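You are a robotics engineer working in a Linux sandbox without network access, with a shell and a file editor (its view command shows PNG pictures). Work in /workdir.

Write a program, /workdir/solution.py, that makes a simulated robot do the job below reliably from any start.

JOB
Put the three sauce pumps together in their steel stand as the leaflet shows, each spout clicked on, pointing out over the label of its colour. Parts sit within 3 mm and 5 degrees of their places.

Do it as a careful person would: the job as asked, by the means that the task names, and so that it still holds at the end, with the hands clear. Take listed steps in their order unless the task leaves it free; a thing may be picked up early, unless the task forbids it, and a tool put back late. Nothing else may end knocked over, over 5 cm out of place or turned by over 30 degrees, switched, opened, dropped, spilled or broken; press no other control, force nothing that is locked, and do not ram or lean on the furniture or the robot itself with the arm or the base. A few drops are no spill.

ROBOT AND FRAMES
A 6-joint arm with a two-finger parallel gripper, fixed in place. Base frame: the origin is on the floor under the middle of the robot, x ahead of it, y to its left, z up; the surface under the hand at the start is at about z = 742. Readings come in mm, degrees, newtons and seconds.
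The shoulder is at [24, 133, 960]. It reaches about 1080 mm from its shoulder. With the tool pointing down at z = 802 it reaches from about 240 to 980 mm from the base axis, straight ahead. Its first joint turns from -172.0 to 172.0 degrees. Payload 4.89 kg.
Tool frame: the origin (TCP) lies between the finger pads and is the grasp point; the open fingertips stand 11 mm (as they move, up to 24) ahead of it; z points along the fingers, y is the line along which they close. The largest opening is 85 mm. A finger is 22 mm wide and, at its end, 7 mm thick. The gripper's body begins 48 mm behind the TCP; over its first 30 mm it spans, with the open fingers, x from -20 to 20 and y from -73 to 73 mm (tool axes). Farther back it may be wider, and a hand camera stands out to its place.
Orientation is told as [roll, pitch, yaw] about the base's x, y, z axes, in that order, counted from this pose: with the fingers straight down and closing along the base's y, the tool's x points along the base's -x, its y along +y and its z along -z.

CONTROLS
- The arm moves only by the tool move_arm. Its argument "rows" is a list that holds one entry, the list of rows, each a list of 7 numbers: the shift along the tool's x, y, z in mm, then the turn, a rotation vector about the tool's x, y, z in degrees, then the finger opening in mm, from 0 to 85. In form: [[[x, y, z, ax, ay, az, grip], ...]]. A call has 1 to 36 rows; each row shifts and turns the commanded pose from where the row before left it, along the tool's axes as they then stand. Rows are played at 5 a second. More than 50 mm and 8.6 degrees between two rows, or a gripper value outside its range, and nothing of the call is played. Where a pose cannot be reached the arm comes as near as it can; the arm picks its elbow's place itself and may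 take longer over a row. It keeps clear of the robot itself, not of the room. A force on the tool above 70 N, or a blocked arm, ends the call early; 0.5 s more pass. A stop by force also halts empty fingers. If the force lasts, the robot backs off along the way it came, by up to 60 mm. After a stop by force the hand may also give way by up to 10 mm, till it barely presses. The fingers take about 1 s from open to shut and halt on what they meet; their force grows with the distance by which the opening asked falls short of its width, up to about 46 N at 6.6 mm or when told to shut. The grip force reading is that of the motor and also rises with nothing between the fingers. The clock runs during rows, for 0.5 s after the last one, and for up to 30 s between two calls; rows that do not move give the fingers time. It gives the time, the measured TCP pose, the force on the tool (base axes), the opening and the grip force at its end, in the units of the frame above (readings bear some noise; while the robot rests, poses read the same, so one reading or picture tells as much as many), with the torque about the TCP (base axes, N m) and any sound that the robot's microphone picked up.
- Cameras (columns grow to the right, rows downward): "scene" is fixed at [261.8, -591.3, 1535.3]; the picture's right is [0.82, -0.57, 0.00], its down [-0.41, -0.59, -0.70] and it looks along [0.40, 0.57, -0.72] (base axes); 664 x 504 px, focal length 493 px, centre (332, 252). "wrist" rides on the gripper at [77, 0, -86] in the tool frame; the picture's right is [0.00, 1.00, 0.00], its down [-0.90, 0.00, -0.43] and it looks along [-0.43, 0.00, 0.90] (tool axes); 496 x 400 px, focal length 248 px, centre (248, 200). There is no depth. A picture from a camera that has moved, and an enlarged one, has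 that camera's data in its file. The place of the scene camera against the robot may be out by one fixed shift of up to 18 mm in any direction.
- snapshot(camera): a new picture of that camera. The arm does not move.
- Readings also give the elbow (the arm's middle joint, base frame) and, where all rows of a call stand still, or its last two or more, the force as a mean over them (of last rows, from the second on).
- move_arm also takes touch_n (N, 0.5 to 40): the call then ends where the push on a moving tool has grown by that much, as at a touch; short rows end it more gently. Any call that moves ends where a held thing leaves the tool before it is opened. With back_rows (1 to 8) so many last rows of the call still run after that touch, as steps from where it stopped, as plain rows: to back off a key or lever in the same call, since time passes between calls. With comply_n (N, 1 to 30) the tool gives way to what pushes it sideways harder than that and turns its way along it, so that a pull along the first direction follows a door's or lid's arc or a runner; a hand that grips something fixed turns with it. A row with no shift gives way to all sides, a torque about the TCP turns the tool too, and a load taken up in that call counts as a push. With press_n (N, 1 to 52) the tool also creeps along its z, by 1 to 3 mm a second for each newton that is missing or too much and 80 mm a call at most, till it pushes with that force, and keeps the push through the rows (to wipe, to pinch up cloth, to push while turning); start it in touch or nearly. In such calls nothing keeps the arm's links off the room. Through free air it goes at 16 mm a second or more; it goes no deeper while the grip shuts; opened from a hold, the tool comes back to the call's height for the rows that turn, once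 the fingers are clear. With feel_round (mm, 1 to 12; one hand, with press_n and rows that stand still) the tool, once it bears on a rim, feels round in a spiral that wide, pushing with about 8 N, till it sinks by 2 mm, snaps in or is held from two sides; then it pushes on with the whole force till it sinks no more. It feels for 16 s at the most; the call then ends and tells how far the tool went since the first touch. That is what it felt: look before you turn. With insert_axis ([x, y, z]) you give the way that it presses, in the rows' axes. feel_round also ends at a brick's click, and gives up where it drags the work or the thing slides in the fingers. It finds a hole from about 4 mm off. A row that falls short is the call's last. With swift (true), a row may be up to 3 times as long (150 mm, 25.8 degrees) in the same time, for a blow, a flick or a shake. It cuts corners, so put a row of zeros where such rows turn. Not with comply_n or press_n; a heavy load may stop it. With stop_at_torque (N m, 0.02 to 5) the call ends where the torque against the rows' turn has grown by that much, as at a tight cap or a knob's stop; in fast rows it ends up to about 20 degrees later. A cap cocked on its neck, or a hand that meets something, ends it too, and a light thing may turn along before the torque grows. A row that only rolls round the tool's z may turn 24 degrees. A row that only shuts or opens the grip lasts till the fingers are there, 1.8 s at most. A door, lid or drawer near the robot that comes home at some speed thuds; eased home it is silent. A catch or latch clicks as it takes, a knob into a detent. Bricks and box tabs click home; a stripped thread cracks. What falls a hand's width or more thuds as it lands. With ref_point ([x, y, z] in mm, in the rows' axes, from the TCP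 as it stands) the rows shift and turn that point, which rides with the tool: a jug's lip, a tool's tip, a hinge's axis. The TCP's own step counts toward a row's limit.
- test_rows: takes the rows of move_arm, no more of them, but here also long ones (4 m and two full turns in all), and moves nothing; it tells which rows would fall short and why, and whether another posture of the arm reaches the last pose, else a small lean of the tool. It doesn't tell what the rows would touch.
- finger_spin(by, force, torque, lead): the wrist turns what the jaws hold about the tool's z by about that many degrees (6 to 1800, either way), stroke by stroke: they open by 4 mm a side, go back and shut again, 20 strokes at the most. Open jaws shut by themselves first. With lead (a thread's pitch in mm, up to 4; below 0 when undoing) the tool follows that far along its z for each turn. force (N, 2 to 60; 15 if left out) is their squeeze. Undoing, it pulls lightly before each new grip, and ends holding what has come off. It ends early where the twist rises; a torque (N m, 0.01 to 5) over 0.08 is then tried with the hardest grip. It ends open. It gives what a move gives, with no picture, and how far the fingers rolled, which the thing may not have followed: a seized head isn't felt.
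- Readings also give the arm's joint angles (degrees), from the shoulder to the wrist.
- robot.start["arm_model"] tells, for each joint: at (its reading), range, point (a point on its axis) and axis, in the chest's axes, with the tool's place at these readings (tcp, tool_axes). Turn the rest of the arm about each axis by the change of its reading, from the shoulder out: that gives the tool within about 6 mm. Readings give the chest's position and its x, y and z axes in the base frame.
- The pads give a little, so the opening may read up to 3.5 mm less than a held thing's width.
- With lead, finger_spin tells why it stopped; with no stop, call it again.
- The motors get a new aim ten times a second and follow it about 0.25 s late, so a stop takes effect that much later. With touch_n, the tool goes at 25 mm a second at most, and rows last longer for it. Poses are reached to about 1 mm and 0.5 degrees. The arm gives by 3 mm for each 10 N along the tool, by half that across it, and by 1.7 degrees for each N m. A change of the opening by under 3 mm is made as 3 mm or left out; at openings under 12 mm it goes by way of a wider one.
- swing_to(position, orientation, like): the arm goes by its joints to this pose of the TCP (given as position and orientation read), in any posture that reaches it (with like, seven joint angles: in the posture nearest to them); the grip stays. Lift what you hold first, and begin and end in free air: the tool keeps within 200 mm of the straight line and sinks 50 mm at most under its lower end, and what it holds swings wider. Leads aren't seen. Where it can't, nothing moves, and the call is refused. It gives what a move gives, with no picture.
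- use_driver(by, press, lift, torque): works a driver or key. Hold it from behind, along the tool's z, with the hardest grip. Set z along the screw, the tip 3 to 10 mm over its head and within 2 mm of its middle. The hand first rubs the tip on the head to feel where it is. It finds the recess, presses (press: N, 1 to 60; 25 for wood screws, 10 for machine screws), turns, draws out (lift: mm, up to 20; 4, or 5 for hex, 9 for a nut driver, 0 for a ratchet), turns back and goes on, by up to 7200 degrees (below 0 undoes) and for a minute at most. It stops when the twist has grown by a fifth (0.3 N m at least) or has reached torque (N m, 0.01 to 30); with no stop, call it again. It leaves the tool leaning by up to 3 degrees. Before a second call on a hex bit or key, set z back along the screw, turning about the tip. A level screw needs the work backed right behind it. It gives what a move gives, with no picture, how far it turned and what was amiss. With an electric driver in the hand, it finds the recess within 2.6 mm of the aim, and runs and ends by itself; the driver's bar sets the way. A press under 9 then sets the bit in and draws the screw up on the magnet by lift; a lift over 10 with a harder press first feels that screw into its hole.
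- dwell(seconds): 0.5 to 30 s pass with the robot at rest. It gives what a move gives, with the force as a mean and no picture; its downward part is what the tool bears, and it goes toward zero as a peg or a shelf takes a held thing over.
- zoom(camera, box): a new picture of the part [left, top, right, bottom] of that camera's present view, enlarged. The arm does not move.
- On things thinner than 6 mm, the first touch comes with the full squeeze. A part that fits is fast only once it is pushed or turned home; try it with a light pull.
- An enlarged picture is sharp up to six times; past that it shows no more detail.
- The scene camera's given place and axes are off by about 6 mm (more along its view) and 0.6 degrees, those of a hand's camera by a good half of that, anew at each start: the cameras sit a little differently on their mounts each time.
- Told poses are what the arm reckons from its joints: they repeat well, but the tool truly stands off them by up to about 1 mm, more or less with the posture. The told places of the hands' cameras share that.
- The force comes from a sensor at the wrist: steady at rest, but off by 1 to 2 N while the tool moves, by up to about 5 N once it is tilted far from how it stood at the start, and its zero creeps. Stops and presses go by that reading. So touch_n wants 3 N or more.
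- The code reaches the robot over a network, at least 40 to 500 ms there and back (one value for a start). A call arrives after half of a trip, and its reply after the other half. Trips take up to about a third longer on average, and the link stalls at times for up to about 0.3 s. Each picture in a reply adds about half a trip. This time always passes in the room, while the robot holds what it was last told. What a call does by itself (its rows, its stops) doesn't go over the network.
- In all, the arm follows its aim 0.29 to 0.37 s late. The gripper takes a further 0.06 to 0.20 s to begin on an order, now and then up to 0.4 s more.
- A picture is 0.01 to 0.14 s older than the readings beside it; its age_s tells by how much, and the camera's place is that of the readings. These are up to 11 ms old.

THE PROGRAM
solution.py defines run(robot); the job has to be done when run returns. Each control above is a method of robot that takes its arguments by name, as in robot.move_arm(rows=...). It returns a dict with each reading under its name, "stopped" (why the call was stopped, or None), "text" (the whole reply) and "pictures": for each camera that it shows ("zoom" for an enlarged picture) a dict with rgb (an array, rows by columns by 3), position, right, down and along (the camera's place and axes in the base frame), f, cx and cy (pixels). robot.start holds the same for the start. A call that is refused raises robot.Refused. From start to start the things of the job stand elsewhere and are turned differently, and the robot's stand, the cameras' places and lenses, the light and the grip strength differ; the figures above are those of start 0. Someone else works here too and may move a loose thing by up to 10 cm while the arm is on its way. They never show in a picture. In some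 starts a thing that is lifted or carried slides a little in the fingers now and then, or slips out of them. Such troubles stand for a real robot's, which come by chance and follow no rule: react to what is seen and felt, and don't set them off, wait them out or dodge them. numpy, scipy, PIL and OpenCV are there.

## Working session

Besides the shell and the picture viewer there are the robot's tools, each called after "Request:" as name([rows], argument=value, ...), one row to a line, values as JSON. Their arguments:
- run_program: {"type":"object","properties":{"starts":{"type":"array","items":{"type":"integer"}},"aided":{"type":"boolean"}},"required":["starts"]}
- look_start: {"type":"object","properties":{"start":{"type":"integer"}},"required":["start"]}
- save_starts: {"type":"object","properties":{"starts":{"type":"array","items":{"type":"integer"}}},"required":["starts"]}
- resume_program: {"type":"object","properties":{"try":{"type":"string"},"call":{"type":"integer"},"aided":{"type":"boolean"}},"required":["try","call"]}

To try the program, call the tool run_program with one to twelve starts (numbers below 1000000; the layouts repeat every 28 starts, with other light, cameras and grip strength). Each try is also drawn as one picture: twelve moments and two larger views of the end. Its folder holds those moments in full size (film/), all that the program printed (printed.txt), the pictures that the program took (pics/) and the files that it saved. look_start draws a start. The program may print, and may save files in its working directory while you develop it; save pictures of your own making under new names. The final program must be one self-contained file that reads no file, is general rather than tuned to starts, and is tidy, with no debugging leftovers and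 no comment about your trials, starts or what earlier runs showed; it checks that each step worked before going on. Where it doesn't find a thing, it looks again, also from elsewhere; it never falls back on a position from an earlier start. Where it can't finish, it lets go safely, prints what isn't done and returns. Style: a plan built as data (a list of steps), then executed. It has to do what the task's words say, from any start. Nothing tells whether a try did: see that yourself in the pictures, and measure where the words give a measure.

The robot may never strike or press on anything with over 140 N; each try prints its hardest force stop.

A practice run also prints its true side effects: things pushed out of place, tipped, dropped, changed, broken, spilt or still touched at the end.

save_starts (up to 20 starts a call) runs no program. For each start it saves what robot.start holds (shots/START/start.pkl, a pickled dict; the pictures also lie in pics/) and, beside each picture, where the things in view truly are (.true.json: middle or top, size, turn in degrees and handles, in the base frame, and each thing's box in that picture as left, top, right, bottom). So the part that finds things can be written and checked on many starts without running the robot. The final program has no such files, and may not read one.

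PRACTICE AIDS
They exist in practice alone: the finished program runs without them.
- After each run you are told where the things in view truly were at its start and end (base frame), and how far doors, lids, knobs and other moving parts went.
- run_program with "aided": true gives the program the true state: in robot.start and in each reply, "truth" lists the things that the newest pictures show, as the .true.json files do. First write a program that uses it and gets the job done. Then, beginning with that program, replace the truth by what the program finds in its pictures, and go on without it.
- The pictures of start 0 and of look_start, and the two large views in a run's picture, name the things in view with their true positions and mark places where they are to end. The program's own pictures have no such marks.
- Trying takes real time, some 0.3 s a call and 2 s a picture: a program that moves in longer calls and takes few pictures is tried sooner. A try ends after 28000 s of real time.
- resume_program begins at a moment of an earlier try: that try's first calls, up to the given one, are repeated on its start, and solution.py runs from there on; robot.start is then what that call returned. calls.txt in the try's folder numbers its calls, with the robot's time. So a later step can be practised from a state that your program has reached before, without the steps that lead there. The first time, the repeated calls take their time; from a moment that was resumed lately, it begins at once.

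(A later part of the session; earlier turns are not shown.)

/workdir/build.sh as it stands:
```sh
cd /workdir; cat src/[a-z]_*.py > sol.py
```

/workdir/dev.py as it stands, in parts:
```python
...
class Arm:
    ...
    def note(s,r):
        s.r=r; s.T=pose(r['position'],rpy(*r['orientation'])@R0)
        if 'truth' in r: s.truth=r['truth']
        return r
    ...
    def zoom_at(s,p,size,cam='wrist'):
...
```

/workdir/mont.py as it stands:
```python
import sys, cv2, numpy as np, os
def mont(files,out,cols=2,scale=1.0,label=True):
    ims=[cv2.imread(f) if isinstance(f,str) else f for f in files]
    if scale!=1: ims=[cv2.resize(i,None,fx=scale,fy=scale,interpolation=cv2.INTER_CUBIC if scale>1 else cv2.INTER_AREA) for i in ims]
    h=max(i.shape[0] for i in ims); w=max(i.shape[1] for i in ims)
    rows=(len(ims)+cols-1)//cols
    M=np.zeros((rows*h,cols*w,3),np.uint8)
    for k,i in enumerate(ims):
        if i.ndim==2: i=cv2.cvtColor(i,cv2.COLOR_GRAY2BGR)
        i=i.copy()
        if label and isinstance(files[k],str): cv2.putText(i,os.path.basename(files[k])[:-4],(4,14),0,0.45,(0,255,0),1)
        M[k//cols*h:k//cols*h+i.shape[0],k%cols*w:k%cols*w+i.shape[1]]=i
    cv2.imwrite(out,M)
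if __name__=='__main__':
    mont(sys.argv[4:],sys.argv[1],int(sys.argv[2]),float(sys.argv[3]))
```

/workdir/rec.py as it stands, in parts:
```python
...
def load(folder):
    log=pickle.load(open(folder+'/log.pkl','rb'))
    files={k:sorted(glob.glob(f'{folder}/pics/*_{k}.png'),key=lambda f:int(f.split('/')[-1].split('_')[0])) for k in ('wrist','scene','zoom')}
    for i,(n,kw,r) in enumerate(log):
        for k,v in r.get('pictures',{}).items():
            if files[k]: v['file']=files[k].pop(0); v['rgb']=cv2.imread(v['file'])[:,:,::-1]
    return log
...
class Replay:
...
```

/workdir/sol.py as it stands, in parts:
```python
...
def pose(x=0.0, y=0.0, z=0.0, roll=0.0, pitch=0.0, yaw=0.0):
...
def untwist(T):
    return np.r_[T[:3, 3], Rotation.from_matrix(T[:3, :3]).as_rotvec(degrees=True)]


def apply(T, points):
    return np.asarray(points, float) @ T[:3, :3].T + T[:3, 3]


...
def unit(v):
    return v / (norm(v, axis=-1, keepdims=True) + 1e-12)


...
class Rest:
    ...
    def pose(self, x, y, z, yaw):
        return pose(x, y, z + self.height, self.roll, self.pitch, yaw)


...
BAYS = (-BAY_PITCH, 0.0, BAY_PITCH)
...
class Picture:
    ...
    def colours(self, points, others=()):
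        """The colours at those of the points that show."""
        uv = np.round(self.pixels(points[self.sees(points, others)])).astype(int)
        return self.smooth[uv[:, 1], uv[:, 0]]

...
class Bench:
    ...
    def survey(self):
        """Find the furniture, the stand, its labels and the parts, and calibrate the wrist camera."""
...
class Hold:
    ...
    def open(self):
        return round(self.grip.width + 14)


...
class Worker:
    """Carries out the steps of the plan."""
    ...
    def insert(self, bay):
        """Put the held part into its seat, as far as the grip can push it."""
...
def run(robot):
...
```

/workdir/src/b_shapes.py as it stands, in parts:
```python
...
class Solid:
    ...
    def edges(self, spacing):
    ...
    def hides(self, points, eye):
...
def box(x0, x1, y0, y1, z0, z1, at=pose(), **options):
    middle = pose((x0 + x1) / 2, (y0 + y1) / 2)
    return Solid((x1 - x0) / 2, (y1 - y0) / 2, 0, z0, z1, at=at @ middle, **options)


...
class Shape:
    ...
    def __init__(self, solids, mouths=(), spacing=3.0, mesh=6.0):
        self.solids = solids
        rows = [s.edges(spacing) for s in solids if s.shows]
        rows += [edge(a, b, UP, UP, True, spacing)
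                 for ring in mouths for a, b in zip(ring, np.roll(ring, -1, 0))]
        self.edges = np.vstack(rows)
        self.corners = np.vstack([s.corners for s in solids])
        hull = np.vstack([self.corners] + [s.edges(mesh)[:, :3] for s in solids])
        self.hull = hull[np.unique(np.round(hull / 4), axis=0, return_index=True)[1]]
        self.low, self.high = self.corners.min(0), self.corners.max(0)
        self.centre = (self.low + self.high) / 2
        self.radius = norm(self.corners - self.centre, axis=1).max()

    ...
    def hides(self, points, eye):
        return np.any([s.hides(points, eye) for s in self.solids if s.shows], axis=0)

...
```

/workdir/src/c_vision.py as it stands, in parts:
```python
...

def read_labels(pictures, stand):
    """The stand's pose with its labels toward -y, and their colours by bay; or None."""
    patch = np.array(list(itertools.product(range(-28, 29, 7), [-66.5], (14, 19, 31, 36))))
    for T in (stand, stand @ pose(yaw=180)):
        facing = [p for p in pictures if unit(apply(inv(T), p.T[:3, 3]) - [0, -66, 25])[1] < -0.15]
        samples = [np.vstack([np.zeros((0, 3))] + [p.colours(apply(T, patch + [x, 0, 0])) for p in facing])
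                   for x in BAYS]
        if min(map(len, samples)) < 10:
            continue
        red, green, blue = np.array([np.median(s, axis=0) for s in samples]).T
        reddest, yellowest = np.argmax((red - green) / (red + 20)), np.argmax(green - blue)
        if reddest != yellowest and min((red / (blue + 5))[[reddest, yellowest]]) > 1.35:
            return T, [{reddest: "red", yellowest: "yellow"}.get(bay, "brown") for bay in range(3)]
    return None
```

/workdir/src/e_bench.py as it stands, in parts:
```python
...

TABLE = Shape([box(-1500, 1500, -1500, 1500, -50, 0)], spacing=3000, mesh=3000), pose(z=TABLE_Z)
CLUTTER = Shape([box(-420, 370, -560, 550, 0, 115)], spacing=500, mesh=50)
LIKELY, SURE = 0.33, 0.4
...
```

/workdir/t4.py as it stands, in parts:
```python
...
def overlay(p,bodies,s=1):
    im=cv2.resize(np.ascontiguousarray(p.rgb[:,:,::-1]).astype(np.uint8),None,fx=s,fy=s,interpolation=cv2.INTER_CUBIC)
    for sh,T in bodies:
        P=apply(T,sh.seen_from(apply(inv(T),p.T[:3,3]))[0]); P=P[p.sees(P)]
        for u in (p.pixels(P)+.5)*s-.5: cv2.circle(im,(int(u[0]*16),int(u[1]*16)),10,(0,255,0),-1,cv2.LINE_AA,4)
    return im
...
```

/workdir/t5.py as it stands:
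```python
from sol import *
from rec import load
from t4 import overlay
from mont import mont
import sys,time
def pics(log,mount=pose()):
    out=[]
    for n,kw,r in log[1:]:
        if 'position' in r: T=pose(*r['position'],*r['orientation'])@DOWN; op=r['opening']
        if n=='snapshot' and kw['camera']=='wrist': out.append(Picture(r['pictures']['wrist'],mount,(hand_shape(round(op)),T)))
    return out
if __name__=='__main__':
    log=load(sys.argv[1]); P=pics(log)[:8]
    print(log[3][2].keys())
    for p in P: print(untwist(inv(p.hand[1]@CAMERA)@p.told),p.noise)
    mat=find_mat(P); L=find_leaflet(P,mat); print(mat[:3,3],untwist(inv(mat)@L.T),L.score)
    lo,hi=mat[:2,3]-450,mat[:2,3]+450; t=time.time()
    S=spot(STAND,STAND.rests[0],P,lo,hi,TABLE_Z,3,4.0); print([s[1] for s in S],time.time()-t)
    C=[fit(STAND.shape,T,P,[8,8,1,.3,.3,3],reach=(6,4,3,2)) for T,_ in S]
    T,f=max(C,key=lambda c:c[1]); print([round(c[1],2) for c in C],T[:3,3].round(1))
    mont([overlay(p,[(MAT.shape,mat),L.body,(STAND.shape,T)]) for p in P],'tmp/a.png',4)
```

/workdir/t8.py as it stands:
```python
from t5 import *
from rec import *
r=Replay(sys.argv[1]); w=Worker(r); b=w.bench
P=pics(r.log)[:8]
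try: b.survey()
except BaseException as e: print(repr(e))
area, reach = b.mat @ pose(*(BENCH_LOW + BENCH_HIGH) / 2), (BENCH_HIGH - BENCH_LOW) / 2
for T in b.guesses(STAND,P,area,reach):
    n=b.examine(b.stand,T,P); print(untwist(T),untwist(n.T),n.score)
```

```bash
cd /workdir; python3 - <<'E'
s=open('src/b_shapes.py').read()
s=s.replace("rows = [s.edges(spacing) for s in solids if s.shows]","rows = [np.zeros((0, 13))] + [s.edges(spacing) for s in solids if s.shows]")
s=s.replace("return np.any([s.hides(points, eye) for s in self.solids if s.shows], axis=0)","hidden = np.zeros(len(points), bool)\n        for solid in self.solids:\n            if solid.shows:\n                hidden |= solid.hides(points, eye)\n        return hidden")
open('src/b_shapes.py','w').write(s)
s=open('src/e_bench.py').read()
s=s.replace("box(-420, 370, -560, 550, 0, 115)], spacing=500,","box(-420, 370, -560, 550, 0, 115, shows=False)],")
s=s.replace("box(-1500, 1500, -1500, 1500, -50, 0)], spacing=3000,","box(-1500, 1500, -1500, 1500, -50, 0, shows=False)],")
open('src/e_bench.py','w').write(s)
E
sh build.sh; python3 t8.py runs/011_start0 | head -3
```

```text
End(18, 'move_arm')
[548.85 210.94 741.     0.     0.    94.93] [548.11 211.95 740.95   1.25  -0.76  94.6 ] 0.19306740971456746
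[552.87 158.94 741.     0.     0.    94.93] [552.17 159.98 740.99   0.32  -0.29  94.62] 0.18373313740956707
```

Request:
run_program(starts=[0])

```text
start 0: the program ran to its end; ended at 42 s after 25 calls; force stops 0; side effects: none; picture: runs/012_start0/film.png
truly, at the start (base frame, mm): sauce pump stand middle [559.0, 18.0, 766.0], turned -86.0 degrees; sauce pot middle [713.0, 74.0, 786.0], turned 150.0 degrees; pump lid middle [545.0, 210.0, 755.0], turned -92.0 degrees; pump barrel middle [856.0, -281.0, 794.0], turned 102.0 degrees; pump plunger middle [613.0, -276.0, 798.0], turned -90.0 degrees; sauce pot middle [689.0, 261.0, 786.0], turned 132.0 degrees; pump lid middle [461.0, 306.0, 755.0], turned -85.0 degrees; pump barrel middle [741.0, -48.0, 796.0], turned 132.0 degrees; pump plunger middle [675.0, -276.0, 798.0], turned -90.0 degrees; sauce pot middle [694.0, 452.0, 786.0], turned -100.0 degrees; pump lid middle [521.0, 464.0, 755.0], turned -18.0 degrees; pump barrel middle [816.0, -362.0, 794.0], turned -49.0 degrees; pump plunger middle [737.0, -276.0, 798.0], turned -90.0 degrees; red spout middle [428.0, -130.0, 754.0], turned -146.0 degrees; yellow spout middle [381.0, -271.0, 754.0], turned -104.0 degrees; brown spout middle [402.0, 32.0, 754.0], turned -121.0 degrees
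truly, at the end (base frame, mm): sauce pump stand middle [559.0, 18.0, 766.0], turned -86.0 degrees; sauce pot middle [713.0, 74.0, 786.0], turned 150.0 degrees; pump lid middle [545.0, 210.0, 755.0], turned -92.0 degrees; pump barrel middle [856.0, -281.0, 794.0], turned 102.0 degrees; pump plunger middle [613.0, -276.0, 798.0], turned -90.0 degrees; sauce pot middle [689.0, 261.0, 786.0], turned 132.0 degrees; pump lid middle [461.0, 306.0, 755.0], turned -85.0 degrees; pump barrel middle [741.0, -48.0, 796.0], turned 132.0 degrees; pump plunger middle [675.0, -276.0, 798.0], turned -90.0 degrees; sauce pot middle [694.0, 452.0, 786.0], turned -100.0 degrees; pump lid middle [521.0, 464.0, 755.0], turned -18.0 degrees; pump barrel middle [816.0, -362.0, 794.0], turned -49.0 degrees; pump plunger middle [737.0, -276.0, 798.0], turned -90.0 degrees; red spout middle [428.0, -130.0, 754.0], turned -146.0 degrees; yellow spout middle [381.0, -271.0, 754.0], turned -104.0 degrees; brown spout middle [402.0, 32.0, 754.0], turned -121.0 degrees
CRASH Traceback (most recent call last):
sol.Trouble: the labels can't be read
```

```bash
cd /workdir; cat runs/012_start0/out.txt | cut -c1-420
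```

```text
CRASH Traceback (most recent call last):
  File "solution.py", line 7, in run
    with contextlib.redirect_stdout(out): sol.run(robot)
                                          ~~~~~~~^^^^^^^
  File "/workdir/sol.py", line 1289, in run
    worker.bench.survey()
    ~~~~~~~~~~~~~~~~~~~^^
  File "/workdir/sol.py", line 844, in survey
    raise Trouble("the labels can't be read")
sol.Trouble: the labels can't be read
```

```bash
cd /workdir; cat > t8.py <<'E'
from t5 import *
from rec import *
r=Replay(sys.argv[1]); w=Worker(r); b=w.bench
try: b.survey()
except BaseException as e: print(repr(e))
P=pics(r.log,w.arm.mount)[:12]
print(untwist(w.arm.mount),untwist(b.stand.T))
patch = np.array(list(itertools.product(range(-28, 29, 7), [-66.5], (14, 19, 31, 36))))
for T in (b.stand.T,b.stand.T@pose(yaw=180)):
    for i,p in enumerate(P):
        f=unit(apply(inv(T), p.T[:3, 3]) - [0, -66, 25])[1]
        if f<-0.15: print(i,round(f,2),[np.median(c,0) if len(c) else 0 for c in [p.colours(apply(T, patch + [x, 0, 0])) for x in BAYS]])
    print()
mont([overlay(p,[b.stand.body]) for p in P[8:]],'tmp/a.png',4)
E
python3 t8.py runs/012_start0
```

```text
Trouble("the labels can't be read")
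[-0.83 -0.64 -2.07  0.4  -0.11 -0.07] [558.74  17.73 741.     0.12  -0.03  93.64]
5 -0.19 [array([42.24, 50.42, 59.89], dtype=float32), array([43.59, 50.03, 56.79], dtype=float32), array([42.75, 48.76, 55.16], dtype=float32)]
6 -0.17 [array([34.95, 39.86, 45.41], dtype=float32), array([31.75, 37.97, 43.71], dtype=float32), array([31.09, 38.77, 46.64], dtype=float32)]
8 -0.46 [array([47.46, 55.56, 62.29], dtype=float32), array([36.78, 42.88, 48.94], dtype=float32), array([31.87, 38.16, 44.01], dtype=float32)]

0 -0.19 [array([64.64, 44.06, 48.15], dtype=float32), array([75.04, 64.07, 40.37], dtype=float32), array([40.66, 39.04, 41.04], dtype=float32)]
1 -0.21 [array([65.84, 42.25, 45.9 ], dtype=float32), array([84.07, 73.76, 43.51], dtype=float32), array([63.27, 60.1 , 57.72], dtype=float32)]
2 -0.17 [array([96.19, 68.91, 67.82], dtype=float32), array([98.55, 88.  , 58.15], dtype=float32), array([62.02, 58.77, 57.73], dtype=float32)]
10 -0.43 [array([68.73, 24.94, 27.42], dtype=float32), array([96.39, 78.08, 26.19], dtype=float32), array([43.67, 34.12, 30.53], dtype=float32)]
```

View /workdir/tmp/a.png

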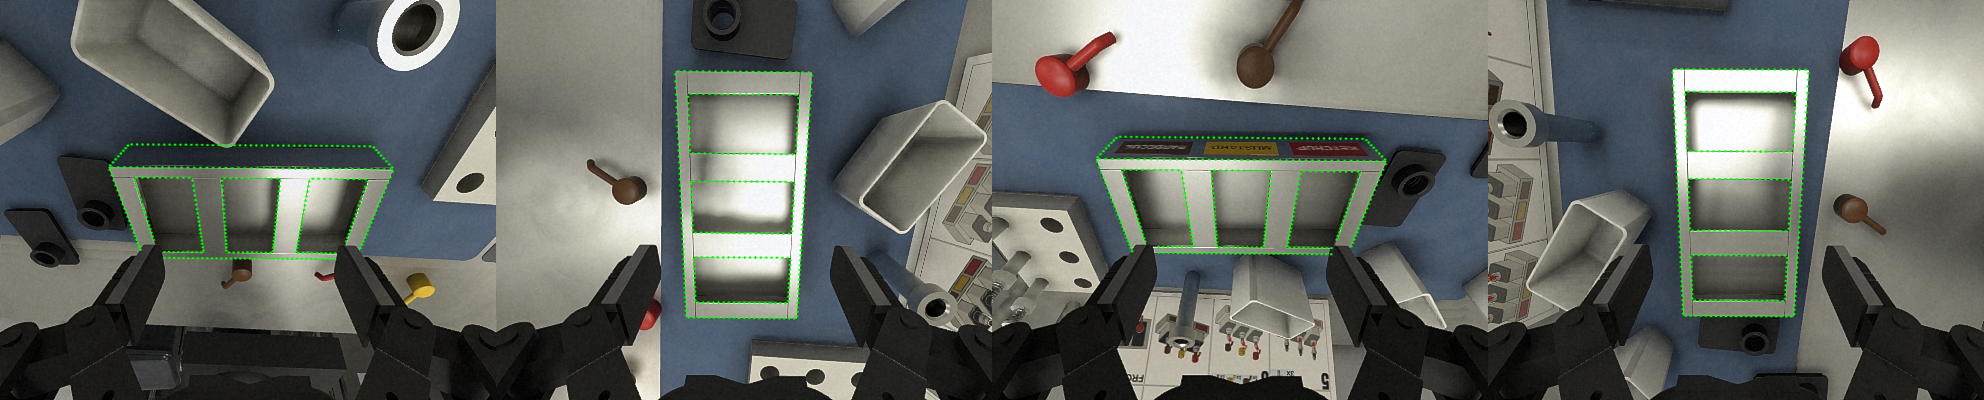

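```bash
cd /workdir; python3 - <<'E'
s=open('src/c_vision.py').read()
a=s.index('def read_labels')
s=s[:a]+'''def read_labels(pictures, stand):
    """The stand's pose with its labels toward -y, and their colours by bay; or None."""
    def facing(view):
        return -unit(apply(inv(view[1]), view[0].T[:3, 3]) - [0, -66, 25])[1]

    patch = np.array(list(itertools.product(range(-28, 29, 7), [-66.5], (15, 20, 30, 35))))
    views = sorted(itertools.product(pictures, (stand, stand @ pose(yaw=180))), key=facing, reverse=True)
    for picture, T in (view for view in views if facing(view) > 0.2):
        samples = [picture.colours(apply(T, patch + [x, 0, 0])) for x in BAYS]
        if min(map(len, samples)) >= 10:
            red, green, blue = np.array([np.median(s, axis=0) for s in samples]).T + 5
            reddest, yellowest = np.argmax(red / green), np.argmax(green / blue)
            if reddest != yellowest and min((red / green)[reddest], (green / blue)[yellowest]) > 1.45:
                return T, [{reddest: "red", yellowest: "yellow"}.get(bay, "brown") for bay in range(3)]
    return None
'''
open('src/c_vision.py','w').write(s)
E
sh build.sh; cat > rp.py <<'E'
import sys,sol,time
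from rec import *
t=time.time()
try: sol.run(Replay(sys.argv[1],int(sys.argv[2]) if len(sys.argv)>2 else 10**9))
except End as e: print('end',e)
print('time',time.time()-t)
E
python3 rp.py runs/012_start0
```

```text
[-0.83 -0.64 -2.07  0.4  -0.11 -0.07] [ 5.587e+02  1.770e+01  7.410e+02  0.000e+00  1.000e-01 -8.640e+01] ['red', 'yellow', 'brown'] [('stand', 0.39), ('drainer', 0.76), ('pot', 0.67), ('pot', 0.65), ('pot', 0.57), ('lid', 0.63), ('lid', 0.59), ('lid', 0.56), ('barrel', 0.68), ('barrel', 0.67), ('barrel', 0.64), ('plunger', 0.43), ('plunger', 0.4), ('plunger', 0.4), ('red spout', 0.67), ('brown spout', 0.65), ('yellow spout', 0.67)]
end (26, 'move_arm')
time 26.54606318473816
```

Request:
run_program(starts=[0], aided=true)

```text
start 0: the program ran to its end; ended at 447 s after 215 calls; force stops 0; side effects: none; picture: runs/013_start0/film.png
truly, at the start (base frame, mm): sauce pump stand middle [559.0, 18.0, 766.0], turned -86.0 degrees; sauce pot middle [713.0, 74.0, 786.0], turned 150.0 degrees; pump lid middle [545.0, 210.0, 755.0], turned -92.0 degrees; pump barrel middle [856.0, -281.0, 794.0], turned 102.0 degrees; pump plunger middle [613.0, -276.0, 798.0], turned -90.0 degrees; sauce pot middle [689.0, 261.0, 786.0], turned 132.0 degrees; pump lid middle [461.0, 306.0, 755.0], turned -85.0 degrees; pump barrel middle [741.0, -48.0, 796.0], turned 132.0 degrees; pump plunger middle [675.0, -276.0, 798.0], turned -90.0 degrees; sauce pot middle [694.0, 452.0, 786.0], turned -100.0 degrees; pump lid middle [521.0, 464.0, 755.0], turned -18.0 degrees; pump barrel middle [816.0, -362.0, 794.0], turned -49.0 degrees; pump plunger middle [737.0, -276.0, 798.0], turned -90.0 degrees; red spout middle [428.0, -130.0, 754.0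], turned -146.0 degrees; yellow spout middle [381.0, -271.0, 754.0], turned -104.0 degrees; brown spout middle [402.0, 32.0, 754.0], turned -121.0 degrees
truly, at the end (base frame, mm): sauce pump stand middle [559.0, 18.0, 766.0], turned -86.0 degrees; sauce pot middle [563.0, -67.0, 794.0], turned 94.0 degrees; pump lid middle [563.0, -68.0, 846.0], turned -86.0 degrees; pump barrel middle [856.0, -281.0, 794.0], turned 102.0 degrees; pump plunger middle [613.0, -276.0, 798.0], turned -90.0 degrees; sauce pot middle [552.0, 105.0, 794.0], turned 94.0 degrees; pump lid middle [547.0, 104.0, 850.0], turned -86.0 degrees; pump barrel middle [524.0, 102.0, 824.0], turned 153.0 degrees; pump plunger middle [675.0, -276.0, 798.0], turned -90.0 degrees; sauce pot middle [558.0, 18.0, 794.0], turned -87.0 degrees; pump lid middle [559.0, 19.0, 846.0], turned -87.0 degrees; pump barrel middle [816.0, -362.0, 794.0], turned -49.0 degrees; pump plunger middle [737.0, -276.0, 798.0], turned -90.0 degrees; red spout middle [428.0, -130.0, 754.0], turned -146.0 degrees; yellow spout middle [381.0, -271.0, 754.0], turned -104.0 degrees; brown spout middle [402.0, 32.0, 754.0], turned -121.0 degrees
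TROUBLE the barrel doesn't go in None 
TROUBLE a barrel isn't to be seen None 
TROUBLE a barrel isn't to be seen None
```

```bash
cd /workdir; tail -n +2 runs/013_start0/out.txt | cut -c1-200
```

```text
   look pot 0.88 [-0.4 -0.5 -0.1 -0.2 -0.1 -0. ] []
   pot [690. 260. 786.] lean 0 
   grip 57.5 [ 0.3 -0.2  0.2  0.1  0.1  0.2] [ 0.1  0.4 -0.1]
   hand 0.69 [-0.3 -0.6 -0.3 -0.6 -0.4 -0.2]
   support 0.82 [-0.4 -0.2 -0.  -0.   0.   0. ]
   lower 0.3 [0.2 0.6 0.9]
   sits 0.86 [-0.1 -0.2 -0.1 -0.   0.1 -0.3]
   look pot 0.86 [-2.1  0.2 -0.1  0.   0.2  1.2] []
   pot [694. 452. 786.] lean 1 
   grip 57.5 [ 0.5  0.1  0.1 -0.   0.2  0.1] [-0.5  0.1  0.6]
   hand 0.7 [-0.3 -0.8 -0.6 -0.2 -0.2 -0.6]
   support 0.77 [ 0.4  0.3  0.  -0.   0.   0.1]
   lower 0.7 [-0.9  0.1  1.3]
   sits 0.81 [ 0.1 -0.4 -0.5 -0.2  0.1 -0.9]
   look pot 0.92 [ 0.2 -0.5 -0.1 -0.1 -0.1  0.3] []
   pot [713.  74. 786.] lean 0 
   grip 57.2 [ 1.  -0.4 -0.1 -0.  -0.  -0.1] [0.1 0.5 0.2]
   hand 0.74 [-0.7 -0.8 -0.5  0.  -0.6 -0.3]
   support 0.76 [-0.1  0.  -0.  -0.   0.  -0. ]
   lower 0.6 [0.5 0.5 1. ]
   sits 0.82 [-0.4 -0.5 -0.5  0.2  0.1 -0.5]
   look lid 0.57 [ 0.7 -0.8 -0.1  0.2 -0.  -0.1] []
   lid [461. 305. 755.] lean 0 
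   grip 38.1 [-0.3  0.   0.   0.1 -0.   0.1] [0.2 0.4 0.6]
   hand 0.43 [-0.6 -0.5  0.7  0.3 -0.4 -1.8]
   support 0.63 [-0.3 -0.5 -0.   0.   0.   0. ]
   lower -0.9 [0.1 0.4 1. ]
   sits 0.68 [ 0.1  0.7 -0.8  0.9  0.  -1.1]
   look lid 0.61 [ 0.3 -0.7  0.  -0.  -0.  -0. ] []
   lid [522. 463. 755.] lean 0 
   grip 38.1 [ 1.2  0.2 -0.1  0.2  0.   0.1] [-0.5  0.   1.1]
   hand 0.4 [-0.7 -0.5 -0.   0.4  0.2 -1. ]
   support 0.74 [-0.2 -0.3 -0.   0.   0.  -0.1]
   lower 0.0 [0.1 0.2 0.6]
   sits 0.64 [-0.3  0.6 -0.7  0.8 -0.1 -0.7]
   look lid 0.54 [ 0.5 -0.3  0.1 -0.2  0.3 -1. ] []
   lid [546. 209. 754.] lean 1 
   grip 38.1 [ 0.   0.5 -0.5  0.1  0.1  0.2] [-0.1 -0.4  0.6]
   hand 0.49 [-0.7  0.  -0.2  0.1 -0.1 -0.3]
   support 0.5 [ 0.5 -0.5  0.   0.   0.  -0.5]
   lower 1.1 [1.5 0.7 1.7]
   sits 0.64 [ 0.1 -1.   0.9  0.  -0.3  0.3]
   look barrel 0.54 [-0.2  0.4  0.   0.3  0.2 -0.2] []
   barrel [742. -49. 796.] lean 0 
   grip 35.9 [-0.2  0.4 -0.5 -0.1 -0.1  0.2] [0.3 0.  0.6]
   hand 0.73 [-0.4 -1.2 -0.  -0.   0.   0. ]
   support 0.64 [-0.1 -0.3 -0.   0.   0.  -0.8]
   lower 57.8 [ 0.9 -0.3  1.2]
   hand 0.67 [ 0.2  0.  -0.1 -0.2 -0.7  0.1]
   support 0.67 [-0.8 -2.4 -0.  -0.  -0.   0.7]
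   lower 4.2 [ 0.6  0.1 -0.4]
   hand 0.62 [-1.3  0.   0.9  0.3  1.6 -0. ]
   support 0.37 [-0.1 -0.5  0.   0.   0.  -0.2]
   lower 3.1 [1.  0.3 1. ]
   hand 0.67 [-0.4  0.2  0.1  0.6  0.8 -0.1]
   support 0.37 [-0.3 -0.3  0.   0.   0.  -0.5]
   lower 3.2 [0.5 0.1 1.2]
TROUBLE the barrel doesn't go in None 
   look barrel 0.7 [-0.3 -0.1 -0.  -0.1 -0.1 -0.4] [('barrel', np.float64(0.66))]
TROUBLE a barrel isn't to be seen None 
   look barrel 0.73 [ 0.  -0.1 -0.  -0.  -0.1 -0.4] [('barrel', np.float64(0.66))]
TROUBLE a barrel isn't to be seen None 
```

```bash
cd /workdir; cat > lg.py <<'E'
import sys,pickle,numpy as np
log=pickle.load(open(sys.argv[1]+'/log.pkl','rb')); a,b=int(sys.argv[2]),int(sys.argv[3])
for i,(n,kw,r) in list(enumerate(log))[a:b]:
    if n=='snapshot' or n=='zoom': print(i,n); continue
    rows=np.array(kw.get('rows',[[[0]*7]])[0])
    extra=[l[:60] for l in r['text'].split('\n') if l.startswith(('heard','stopped')) or 'short' in l or 'reach' in l]
    print(i,'%.0f'%r['time_s'],len(rows),'g%d'%rows[-1,6],{k:v for k,v in kw.items() if k!='rows'} or '',r['position'],r['orientation'],'F',r['ft_force'],'op',r['opening'],*extra)
E
python3 lg.py runs/013_start0 108 140; grep -n "" runs/013_start0/calls.txt | sed -n 1p; ls runs/013_start0/film
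```

```text
108 232 1 g0  [742.1, -48.5, 861.6] [0.2, 0.0, -16.9] F [0.3, 0.0, 0.6] op 35.9
109 235 7 g0 {'touch_n': 15} [742.8, -48.9, 896.3] [0.3, 0.0, -16.8] F [-0.3, -0.2, -0.3] op 35.9
110 238 12 g0  [528.0, 101.5, 1001.8] [0.1, -0.1, -11.3] F [0.2, 0.2, -0.4] op 35.9
111 snapshot
112 240 4 g0  [528.0, 103.2, 1001.8] [0.3, 0.1, 3.0] F [0.5, -0.1, -0.7] op 35.9
113 244 33 g0 {'touch_n': 8} [529.3, 103.4, 943.4] [0.2, 0.0, 3.0] F [0.9, -0.3, 1.2] op 35.9 stopped in row 18: the force on the tool changed by as much 
114 246 8 g0  [527.9, 103.2, 1001.8] [0.3, 0.1, 3.0] F [0.6, 0.1, -0.8] op 35.9
115 248 3 g0  [527.8, 103.3, 1001.4] [-0.1, -0.3, 2.5] F [0.4, 0.3, -1.3] op 35.9
116 snapshot
117 249 3 g0  [526.4, 103.6, 1001.6] [0.2, 0.8, 3.5] F [0.4, 0.4, -1.2] op 35.9
118 256 33 g0 {'touch_n': 8} [525.7, 103.8, 889.7] [-0.1, 0.4, 3.9] F [0.6, 0.1, -0.4] op 35.9 stopped in row 32: the force on the tool changed by as much 
119 260 14 g0  [525.4, 104.0, 1001.6] [-0.2, 0.4, 4.0] F [0.1, 0.3, -0.6] op 35.9
120 261 3 g0  [525.4, 104.1, 1001.1] [0.0, 0.6, 3.6] F [0.1, 0.3, -0.9] op 35.9
121 snapshot
122 263 5 g0  [523.8, 103.7, 1002.9] [0.4, -0.8, -11.3] F [0.4, -0.1, -0.7] op 35.9
123 270 33 g0 {'touch_n': 8} [523.9, 104.1, 889.5] [0.3, -0.8, -11.8] F [1.0, 0.3, 1.0] op 35.9 stopped in row 32: the force on the tool changed by as much 
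124 274 14 g0  [523.5, 103.7, 1002.9] [0.3, -0.8, -11.8] F [0.5, 0.1, -1.3] op 35.9
125 275 3 g0  [524.1, 104.7, 1002.5] [0.3, -0.8, -11.8] F [0.1, 0.0, -1.0] op 35.9
126 snapshot
127 277 4 g0  [523.3, 102.9, 1002.4] [0.6, -2.0, 3.0] F [0.3, -0.1, -0.5] op 35.9
128 284 33 g0 {'touch_n': 8} [522.1, 104.4, 889.6] [0.7, -1.7, 3.4] F [0.5, 0.1, 1.2] op 35.9 stopped in row 32: the force on the tool changed by as much 
129 288 14 g0  [521.7, 103.8, 1002.1] [0.8, -1.7, 3.4] F [0.4, 0.4, -1.1] op 35.9
130 289 1 g45  [521.7, 103.8, 1002.1] [0.8, -1.7, 3.4] F [0.2, 0.6, -0.3] op 44.8
131 291 7 g45  [520.2, 103.0, 1072.2] [0.8, -1.7, 3.4] F [0.8, 0.2, 0.1] op 45.1
132 299 14 g50  [755.5, -347.1, 911.7] [-0.2, -44.8, -14.8] F [2.6, 1.0, -0.3] op 50.0
133 snapshot
134 304 19 g50  [461.4, 105.1, 982.5] [-0.1, 0.2, -1.2] F [0.4, 0.2, 0.0] op 50.0
135 snapshot
136 308 13 g50  [501.1, 44.6, 983.3] [0.1, 0.4, 69.4] F [0.1, 0.4, 0.1] op 50.0
137 snapshot
138 315 24 g50  [502.9, 162.7, 983.4] [0.1, 0.4, -70.7] F [0.9, 0.4, 0.0] op 50.0
139 snapshot
1:1 0.1 s snapshot
00_0s.png
01_13s.png
02_69s.png
03_88s.png
04_116s.png
05_138s.png
06_175s.png
07_206s.png
08_260s.png
09_304s.png
10_393s.png
11_447s.png
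```

```bash
cd /workdir; cat > crop.py <<'E'
import sys,cv2
from rec import load
from mont import mont
log=load(sys.argv[1]); box=list(map(int,sys.argv[2].split(','))); sc=float(sys.argv[3])
ims=[]
for i in map(int,sys.argv[4:]):
    p=list(log[i][2]['pictures'].values())[0]; im=cv2.imread(p['file'])
    im=im[box[1]:box[3],box[0]:box[2]]; im=(255*(im/255.)**0.7).astype('uint8')
    im=cv2.resize(im,None,fx=sc,fy=sc,interpolation=cv2.INTER_CUBIC); cv2.putText(im,str(i),(4,16),0,.6,(0,255,0),2); ims.append(im)
mont(ims,'tmp/a.png',min(len(ims),max(1,2000//ims[0].shape[1])))
E
python3 crop.py runs/013_start0 170,120,330,340 3 111 116 121 126
```

```text
(no output)
```

View /workdir/tmp/a.png

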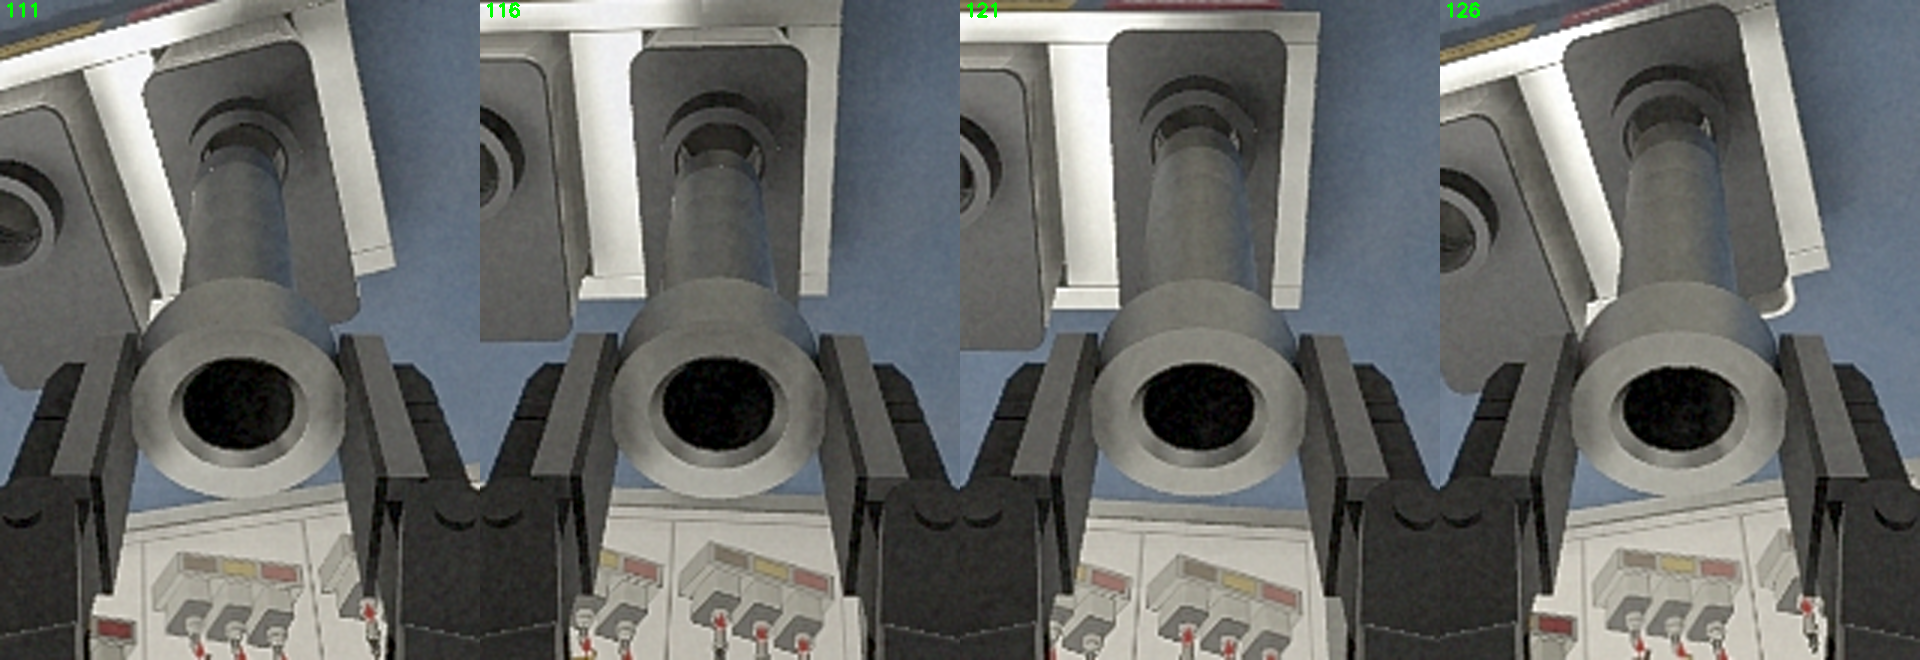

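```bash
cd /workdir; cp solution.py wrap.py; cat > solution.py <<'E'
import sys; sys.path.insert(0,'/workdir')
from dev import *
def run(robot):
    a=Arm(robot); a.grip=0
    a.note(robot.move_arm(rows=[[[0,0,18,0,0,0,0]]+[[0]*7]*2]))
    for k in range(26):
        a.note(robot.move_arm(rows=[[[0,0,4,0,0,0,0]]+[[0]*7]*3])); r=a.r
        print(r['position'],r['orientation'],r['text'].split('mean force:')[1].split('\n')[0],r['wrist_torque'])
        if k in (3,9,15,23): a.zoom_at([528,102,870],150,'scene'); a.zoom_at([528,102,850],130)
    print([(t['name'],t['centre'],t['foot_top_z'],t['tilt']) for t in a.truth if abs(t['centre'][1]-100)<15])
E
```

```text
(no output)
```

Request:
resume_program(try="013_start0", call=112, aided=true)

```text
start 0: the program ran to its end; ended at 284 s after 39 calls; force stops 0; side effects: sauce lid1 is still touched; sauce barrel1 is still touched; picture: runs/014_start0/film.png
truly, at the start (base frame, mm): sauce pump stand middle [559.0, 18.0, 766.0], turned -86.0 degrees; sauce pot middle [713.0, 74.0, 786.0], turned 150.0 degrees; pump lid middle [545.0, 210.0, 755.0], turned -92.0 degrees; pump barrel middle [856.0, -281.0, 794.0], turned 102.0 degrees; pump plunger middle [613.0, -276.0, 798.0], turned -90.0 degrees; sauce pot middle [689.0, 261.0, 786.0], turned 132.0 degrees; pump lid middle [461.0, 306.0, 755.0], turned -85.0 degrees; pump barrel middle [741.0, -48.0, 796.0], turned 132.0 degrees; pump plunger middle [675.0, -276.0, 798.0], turned -90.0 degrees; sauce pot middle [694.0, 452.0, 786.0], turned -100.0 degrees; pump lid middle [521.0, 464.0, 755.0], turned -18.0 degrees; pump barrel middle [816.0, -362.0, 794.0], turned -49.0 degrees; pump plunger middle [737.0, -276.0, 798.0], turned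 -90.0 degrees; red spout middle [428.0, -130.0, 754.0], turned -146.0 degrees; yellow spout middle [381.0, -271.0, 754.0], turned -104.0 degrees; brown spout middle [402.0, 32.0, 754.0], turned -121.0 degrees
truly, at the end (base frame, mm): sauce pump stand middle [559.0, 18.0, 766.0], turned -86.0 degrees; sauce pot middle [563.0, -67.0, 794.0], turned 94.0 degrees; pump lid middle [563.0, -68.0, 846.0], turned -86.0 degrees; pump barrel middle [856.0, -281.0, 794.0], turned 102.0 degrees; pump plunger middle [613.0, -276.0, 798.0], turned -90.0 degrees; sauce pot middle [552.0, 105.0, 795.0], turned 94.0 degrees; pump lid middle [551.0, 105.0, 846.0], turned -86.0 degrees; pump barrel middle [528.0, 104.0, 827.0], turned 151.0 degrees; pump plunger middle [675.0, -276.0, 798.0], turned -90.0 degrees; sauce pot middle [558.0, 18.0, 794.0], turned -87.0 degrees; pump lid middle [559.0, 19.0, 846.0], turned -87.0 degrees; pump barrel middle [816.0, -362.0, 794.0], turned -49.0 degrees; pump plunger middle [737.0, -276.0, 798.0], turned -90.0 degrees; red spout middle [428.0, -130.0, 754.0], turned -146.0 degrees; yellow spout middle [381.0, -271.0, 754.0], turned -104.0 degrees; brown spout middle [402.0, 32.0, 754.0], turned -121.0 degrees
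[528.1, 103.2, 979.2] [0.3, 0.1, 3.0]  [0.58, 0.19, -0.54] [-0.05, 0.04, 0.01]
[528.3, 103.3, 975.9] [0.2, 0.0, 3.0]  [0.88, -0.38, 0.39] [0.02, -0.05, 0.0]
[528.7, 103.1, 971.6] [0.3, 0.0, 3.0]  [0.81, 0.08, -0.45] [0.06, -0.02, 0.0]
[528.8, 103.5, 967.4] [0.3, 0.1, 3.0]  [0.33, -0.12, -0.46] [0.02, -0.1, 0.0]
[528.6, 103.3, 964.1] [0.3, 0.1, 3.0]  [0.59, 0.48, -0.38] [-0.09, -0.04, 0.01]
[528.5, 103.2, 959.5] [0.3, 0.1, 3.0]  [0.62, 0.24, -0.5] [-0.02, 0.07, 0.01]
[528.8, 103.4, 955.2] [0.3, 0.1, 3.0]  [0.52, 0.27, -0.35] [-0.04, 0.03, 0.0]
[528.5, 103.2, 951.9] [0.3, 0.1, 3.0]  [0.37, 0.32, -0.2] [-0.06, 0.03, 0.0]
[528.4, 103.5, 947.6] [0.3, 0.1, 3.0]  [0.72, 0.03, -0.28] [-0.04, 0.11, 0.02]
[528.7, 103.5, 943.9] [0.2, 0.2, 3.0]  [0.32, 0.06, 0.44] [0.02, 0.02, 0.0]
[529.3, 103.3, 943.4] [0.3, 0.1, 3.0]  [0.61, 0.17, 9.28] [0.02, 0.09, 0.0]
[529.5, 103.1, 943.2] [0.3, -0.2, 3.0]  [1.88, 0.69, 16.34] [0.04, 0.04, 0.01]
[531.0, 103.0, 942.0] [0.2, -0.6, 3.0]  [3.86, 0.07, 22.86] [0.01, -0.04, 0.01]
[530.6, 103.6, 937.2] [0.1, -0.5, 3.0]  [4.67, -0.22, 21.73] [-0.07, -0.01, 0.01]
[530.8, 102.9, 933.8] [0.3, -0.5, 3.0]  [4.71, 1.02, 22.24] [-0.05, -0.02, -0.01]
[528.4, 104.0, 919.6] [0.3, -0.1, 3.0]  [2.37, 0.48, -0.57] [-0.02, -0.06, -0.02]
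[528.5, 103.4, 915.4] [0.2, 0.1, 3.0]  [0.99, 0.1, -0.65] [-0.09, -0.11, -0.01]
[528.7, 103.6, 911.6] [0.3, 0.1, 3.0]  [0.65, 0.33, -0.47] [-0.06, 0.01, -0.01]
[528.4, 103.3, 907.2] [0.3, 0.1, 3.0]  [0.69, -0.1, -0.28] [0.04, 0.11, 0.0]
[528.6, 103.4, 903.6] [0.3, 0.1, 3.0]  [0.65, 0.48, -0.36] [-0.1, 0.08, 0.01]
[528.7, 103.5, 899.2] [0.3, 0.1, 3.0]  [0.47, 0.35, -0.07] [-0.03, 0.03, 0.01]
[528.2, 104.0, 895.4] [0.2, 0.0, 3.0]  [1.56, 0.25, -0.2] [-0.05, -0.09, 0.0]
[528.3, 104.1, 891.5] [0.2, 0.1, 3.0]  [0.86, 0.12, -0.18] [-0.03, 0.04, 0.01]
[528.0, 104.1, 887.2] [0.3, 0.2, 3.0]  [0.46, -0.1, -0.08] [0.03, 0.03, 0.01]
[528.1, 104.1, 883.9] [0.3, 0.1, 3.0]  [0.39, 0.79, -0.48] [-0.14, 0.03, -0.02]
[528.1, 103.5, 882.2] [0.2, 0.0, 3.0]  [0.24, 1.62, 5.93] [-0.11, 0.05, 0.01]
[('sauce pot', [552.0, 105.0, 795.0], [749.0, 840.0], 0), ('pump lid', [551.0, 105.0, 846.0], [832.0, 860.0], 0), ('pump barrel', [528.0, 104.0, 827.0], [772.0, 881.0], 1)]
```

```bash
cd /workdir; python3 - <<'E'
import glob,cv2
from mont import mont
F=sorted(glob.glob('runs/014_start0/pics/*zoom.png')); print(F)
ims=[(255*(cv2.imread(f)/255.)**0.7).astype('uint8') for f in F[-8:]]
mont([cv2.resize(i,(496,400)) for i in ims[0::2]+ims[1::2]],'tmp/a.png',4)
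E
```

```text
['runs/014_start0/pics/146_zoom.png', 'runs/014_start0/pics/147_zoom.png', 'runs/014_start0/pics/155_zoom.png', 'runs/014_start0/pics/156_zoom.png', 'runs/014_start0/pics/164_zoom.png', 'runs/014_start0/pics/165_zoom.png', 'runs/014_start0/pics/175_zoom.png', 'runs/014_start0/pics/176_zoom.png']
```

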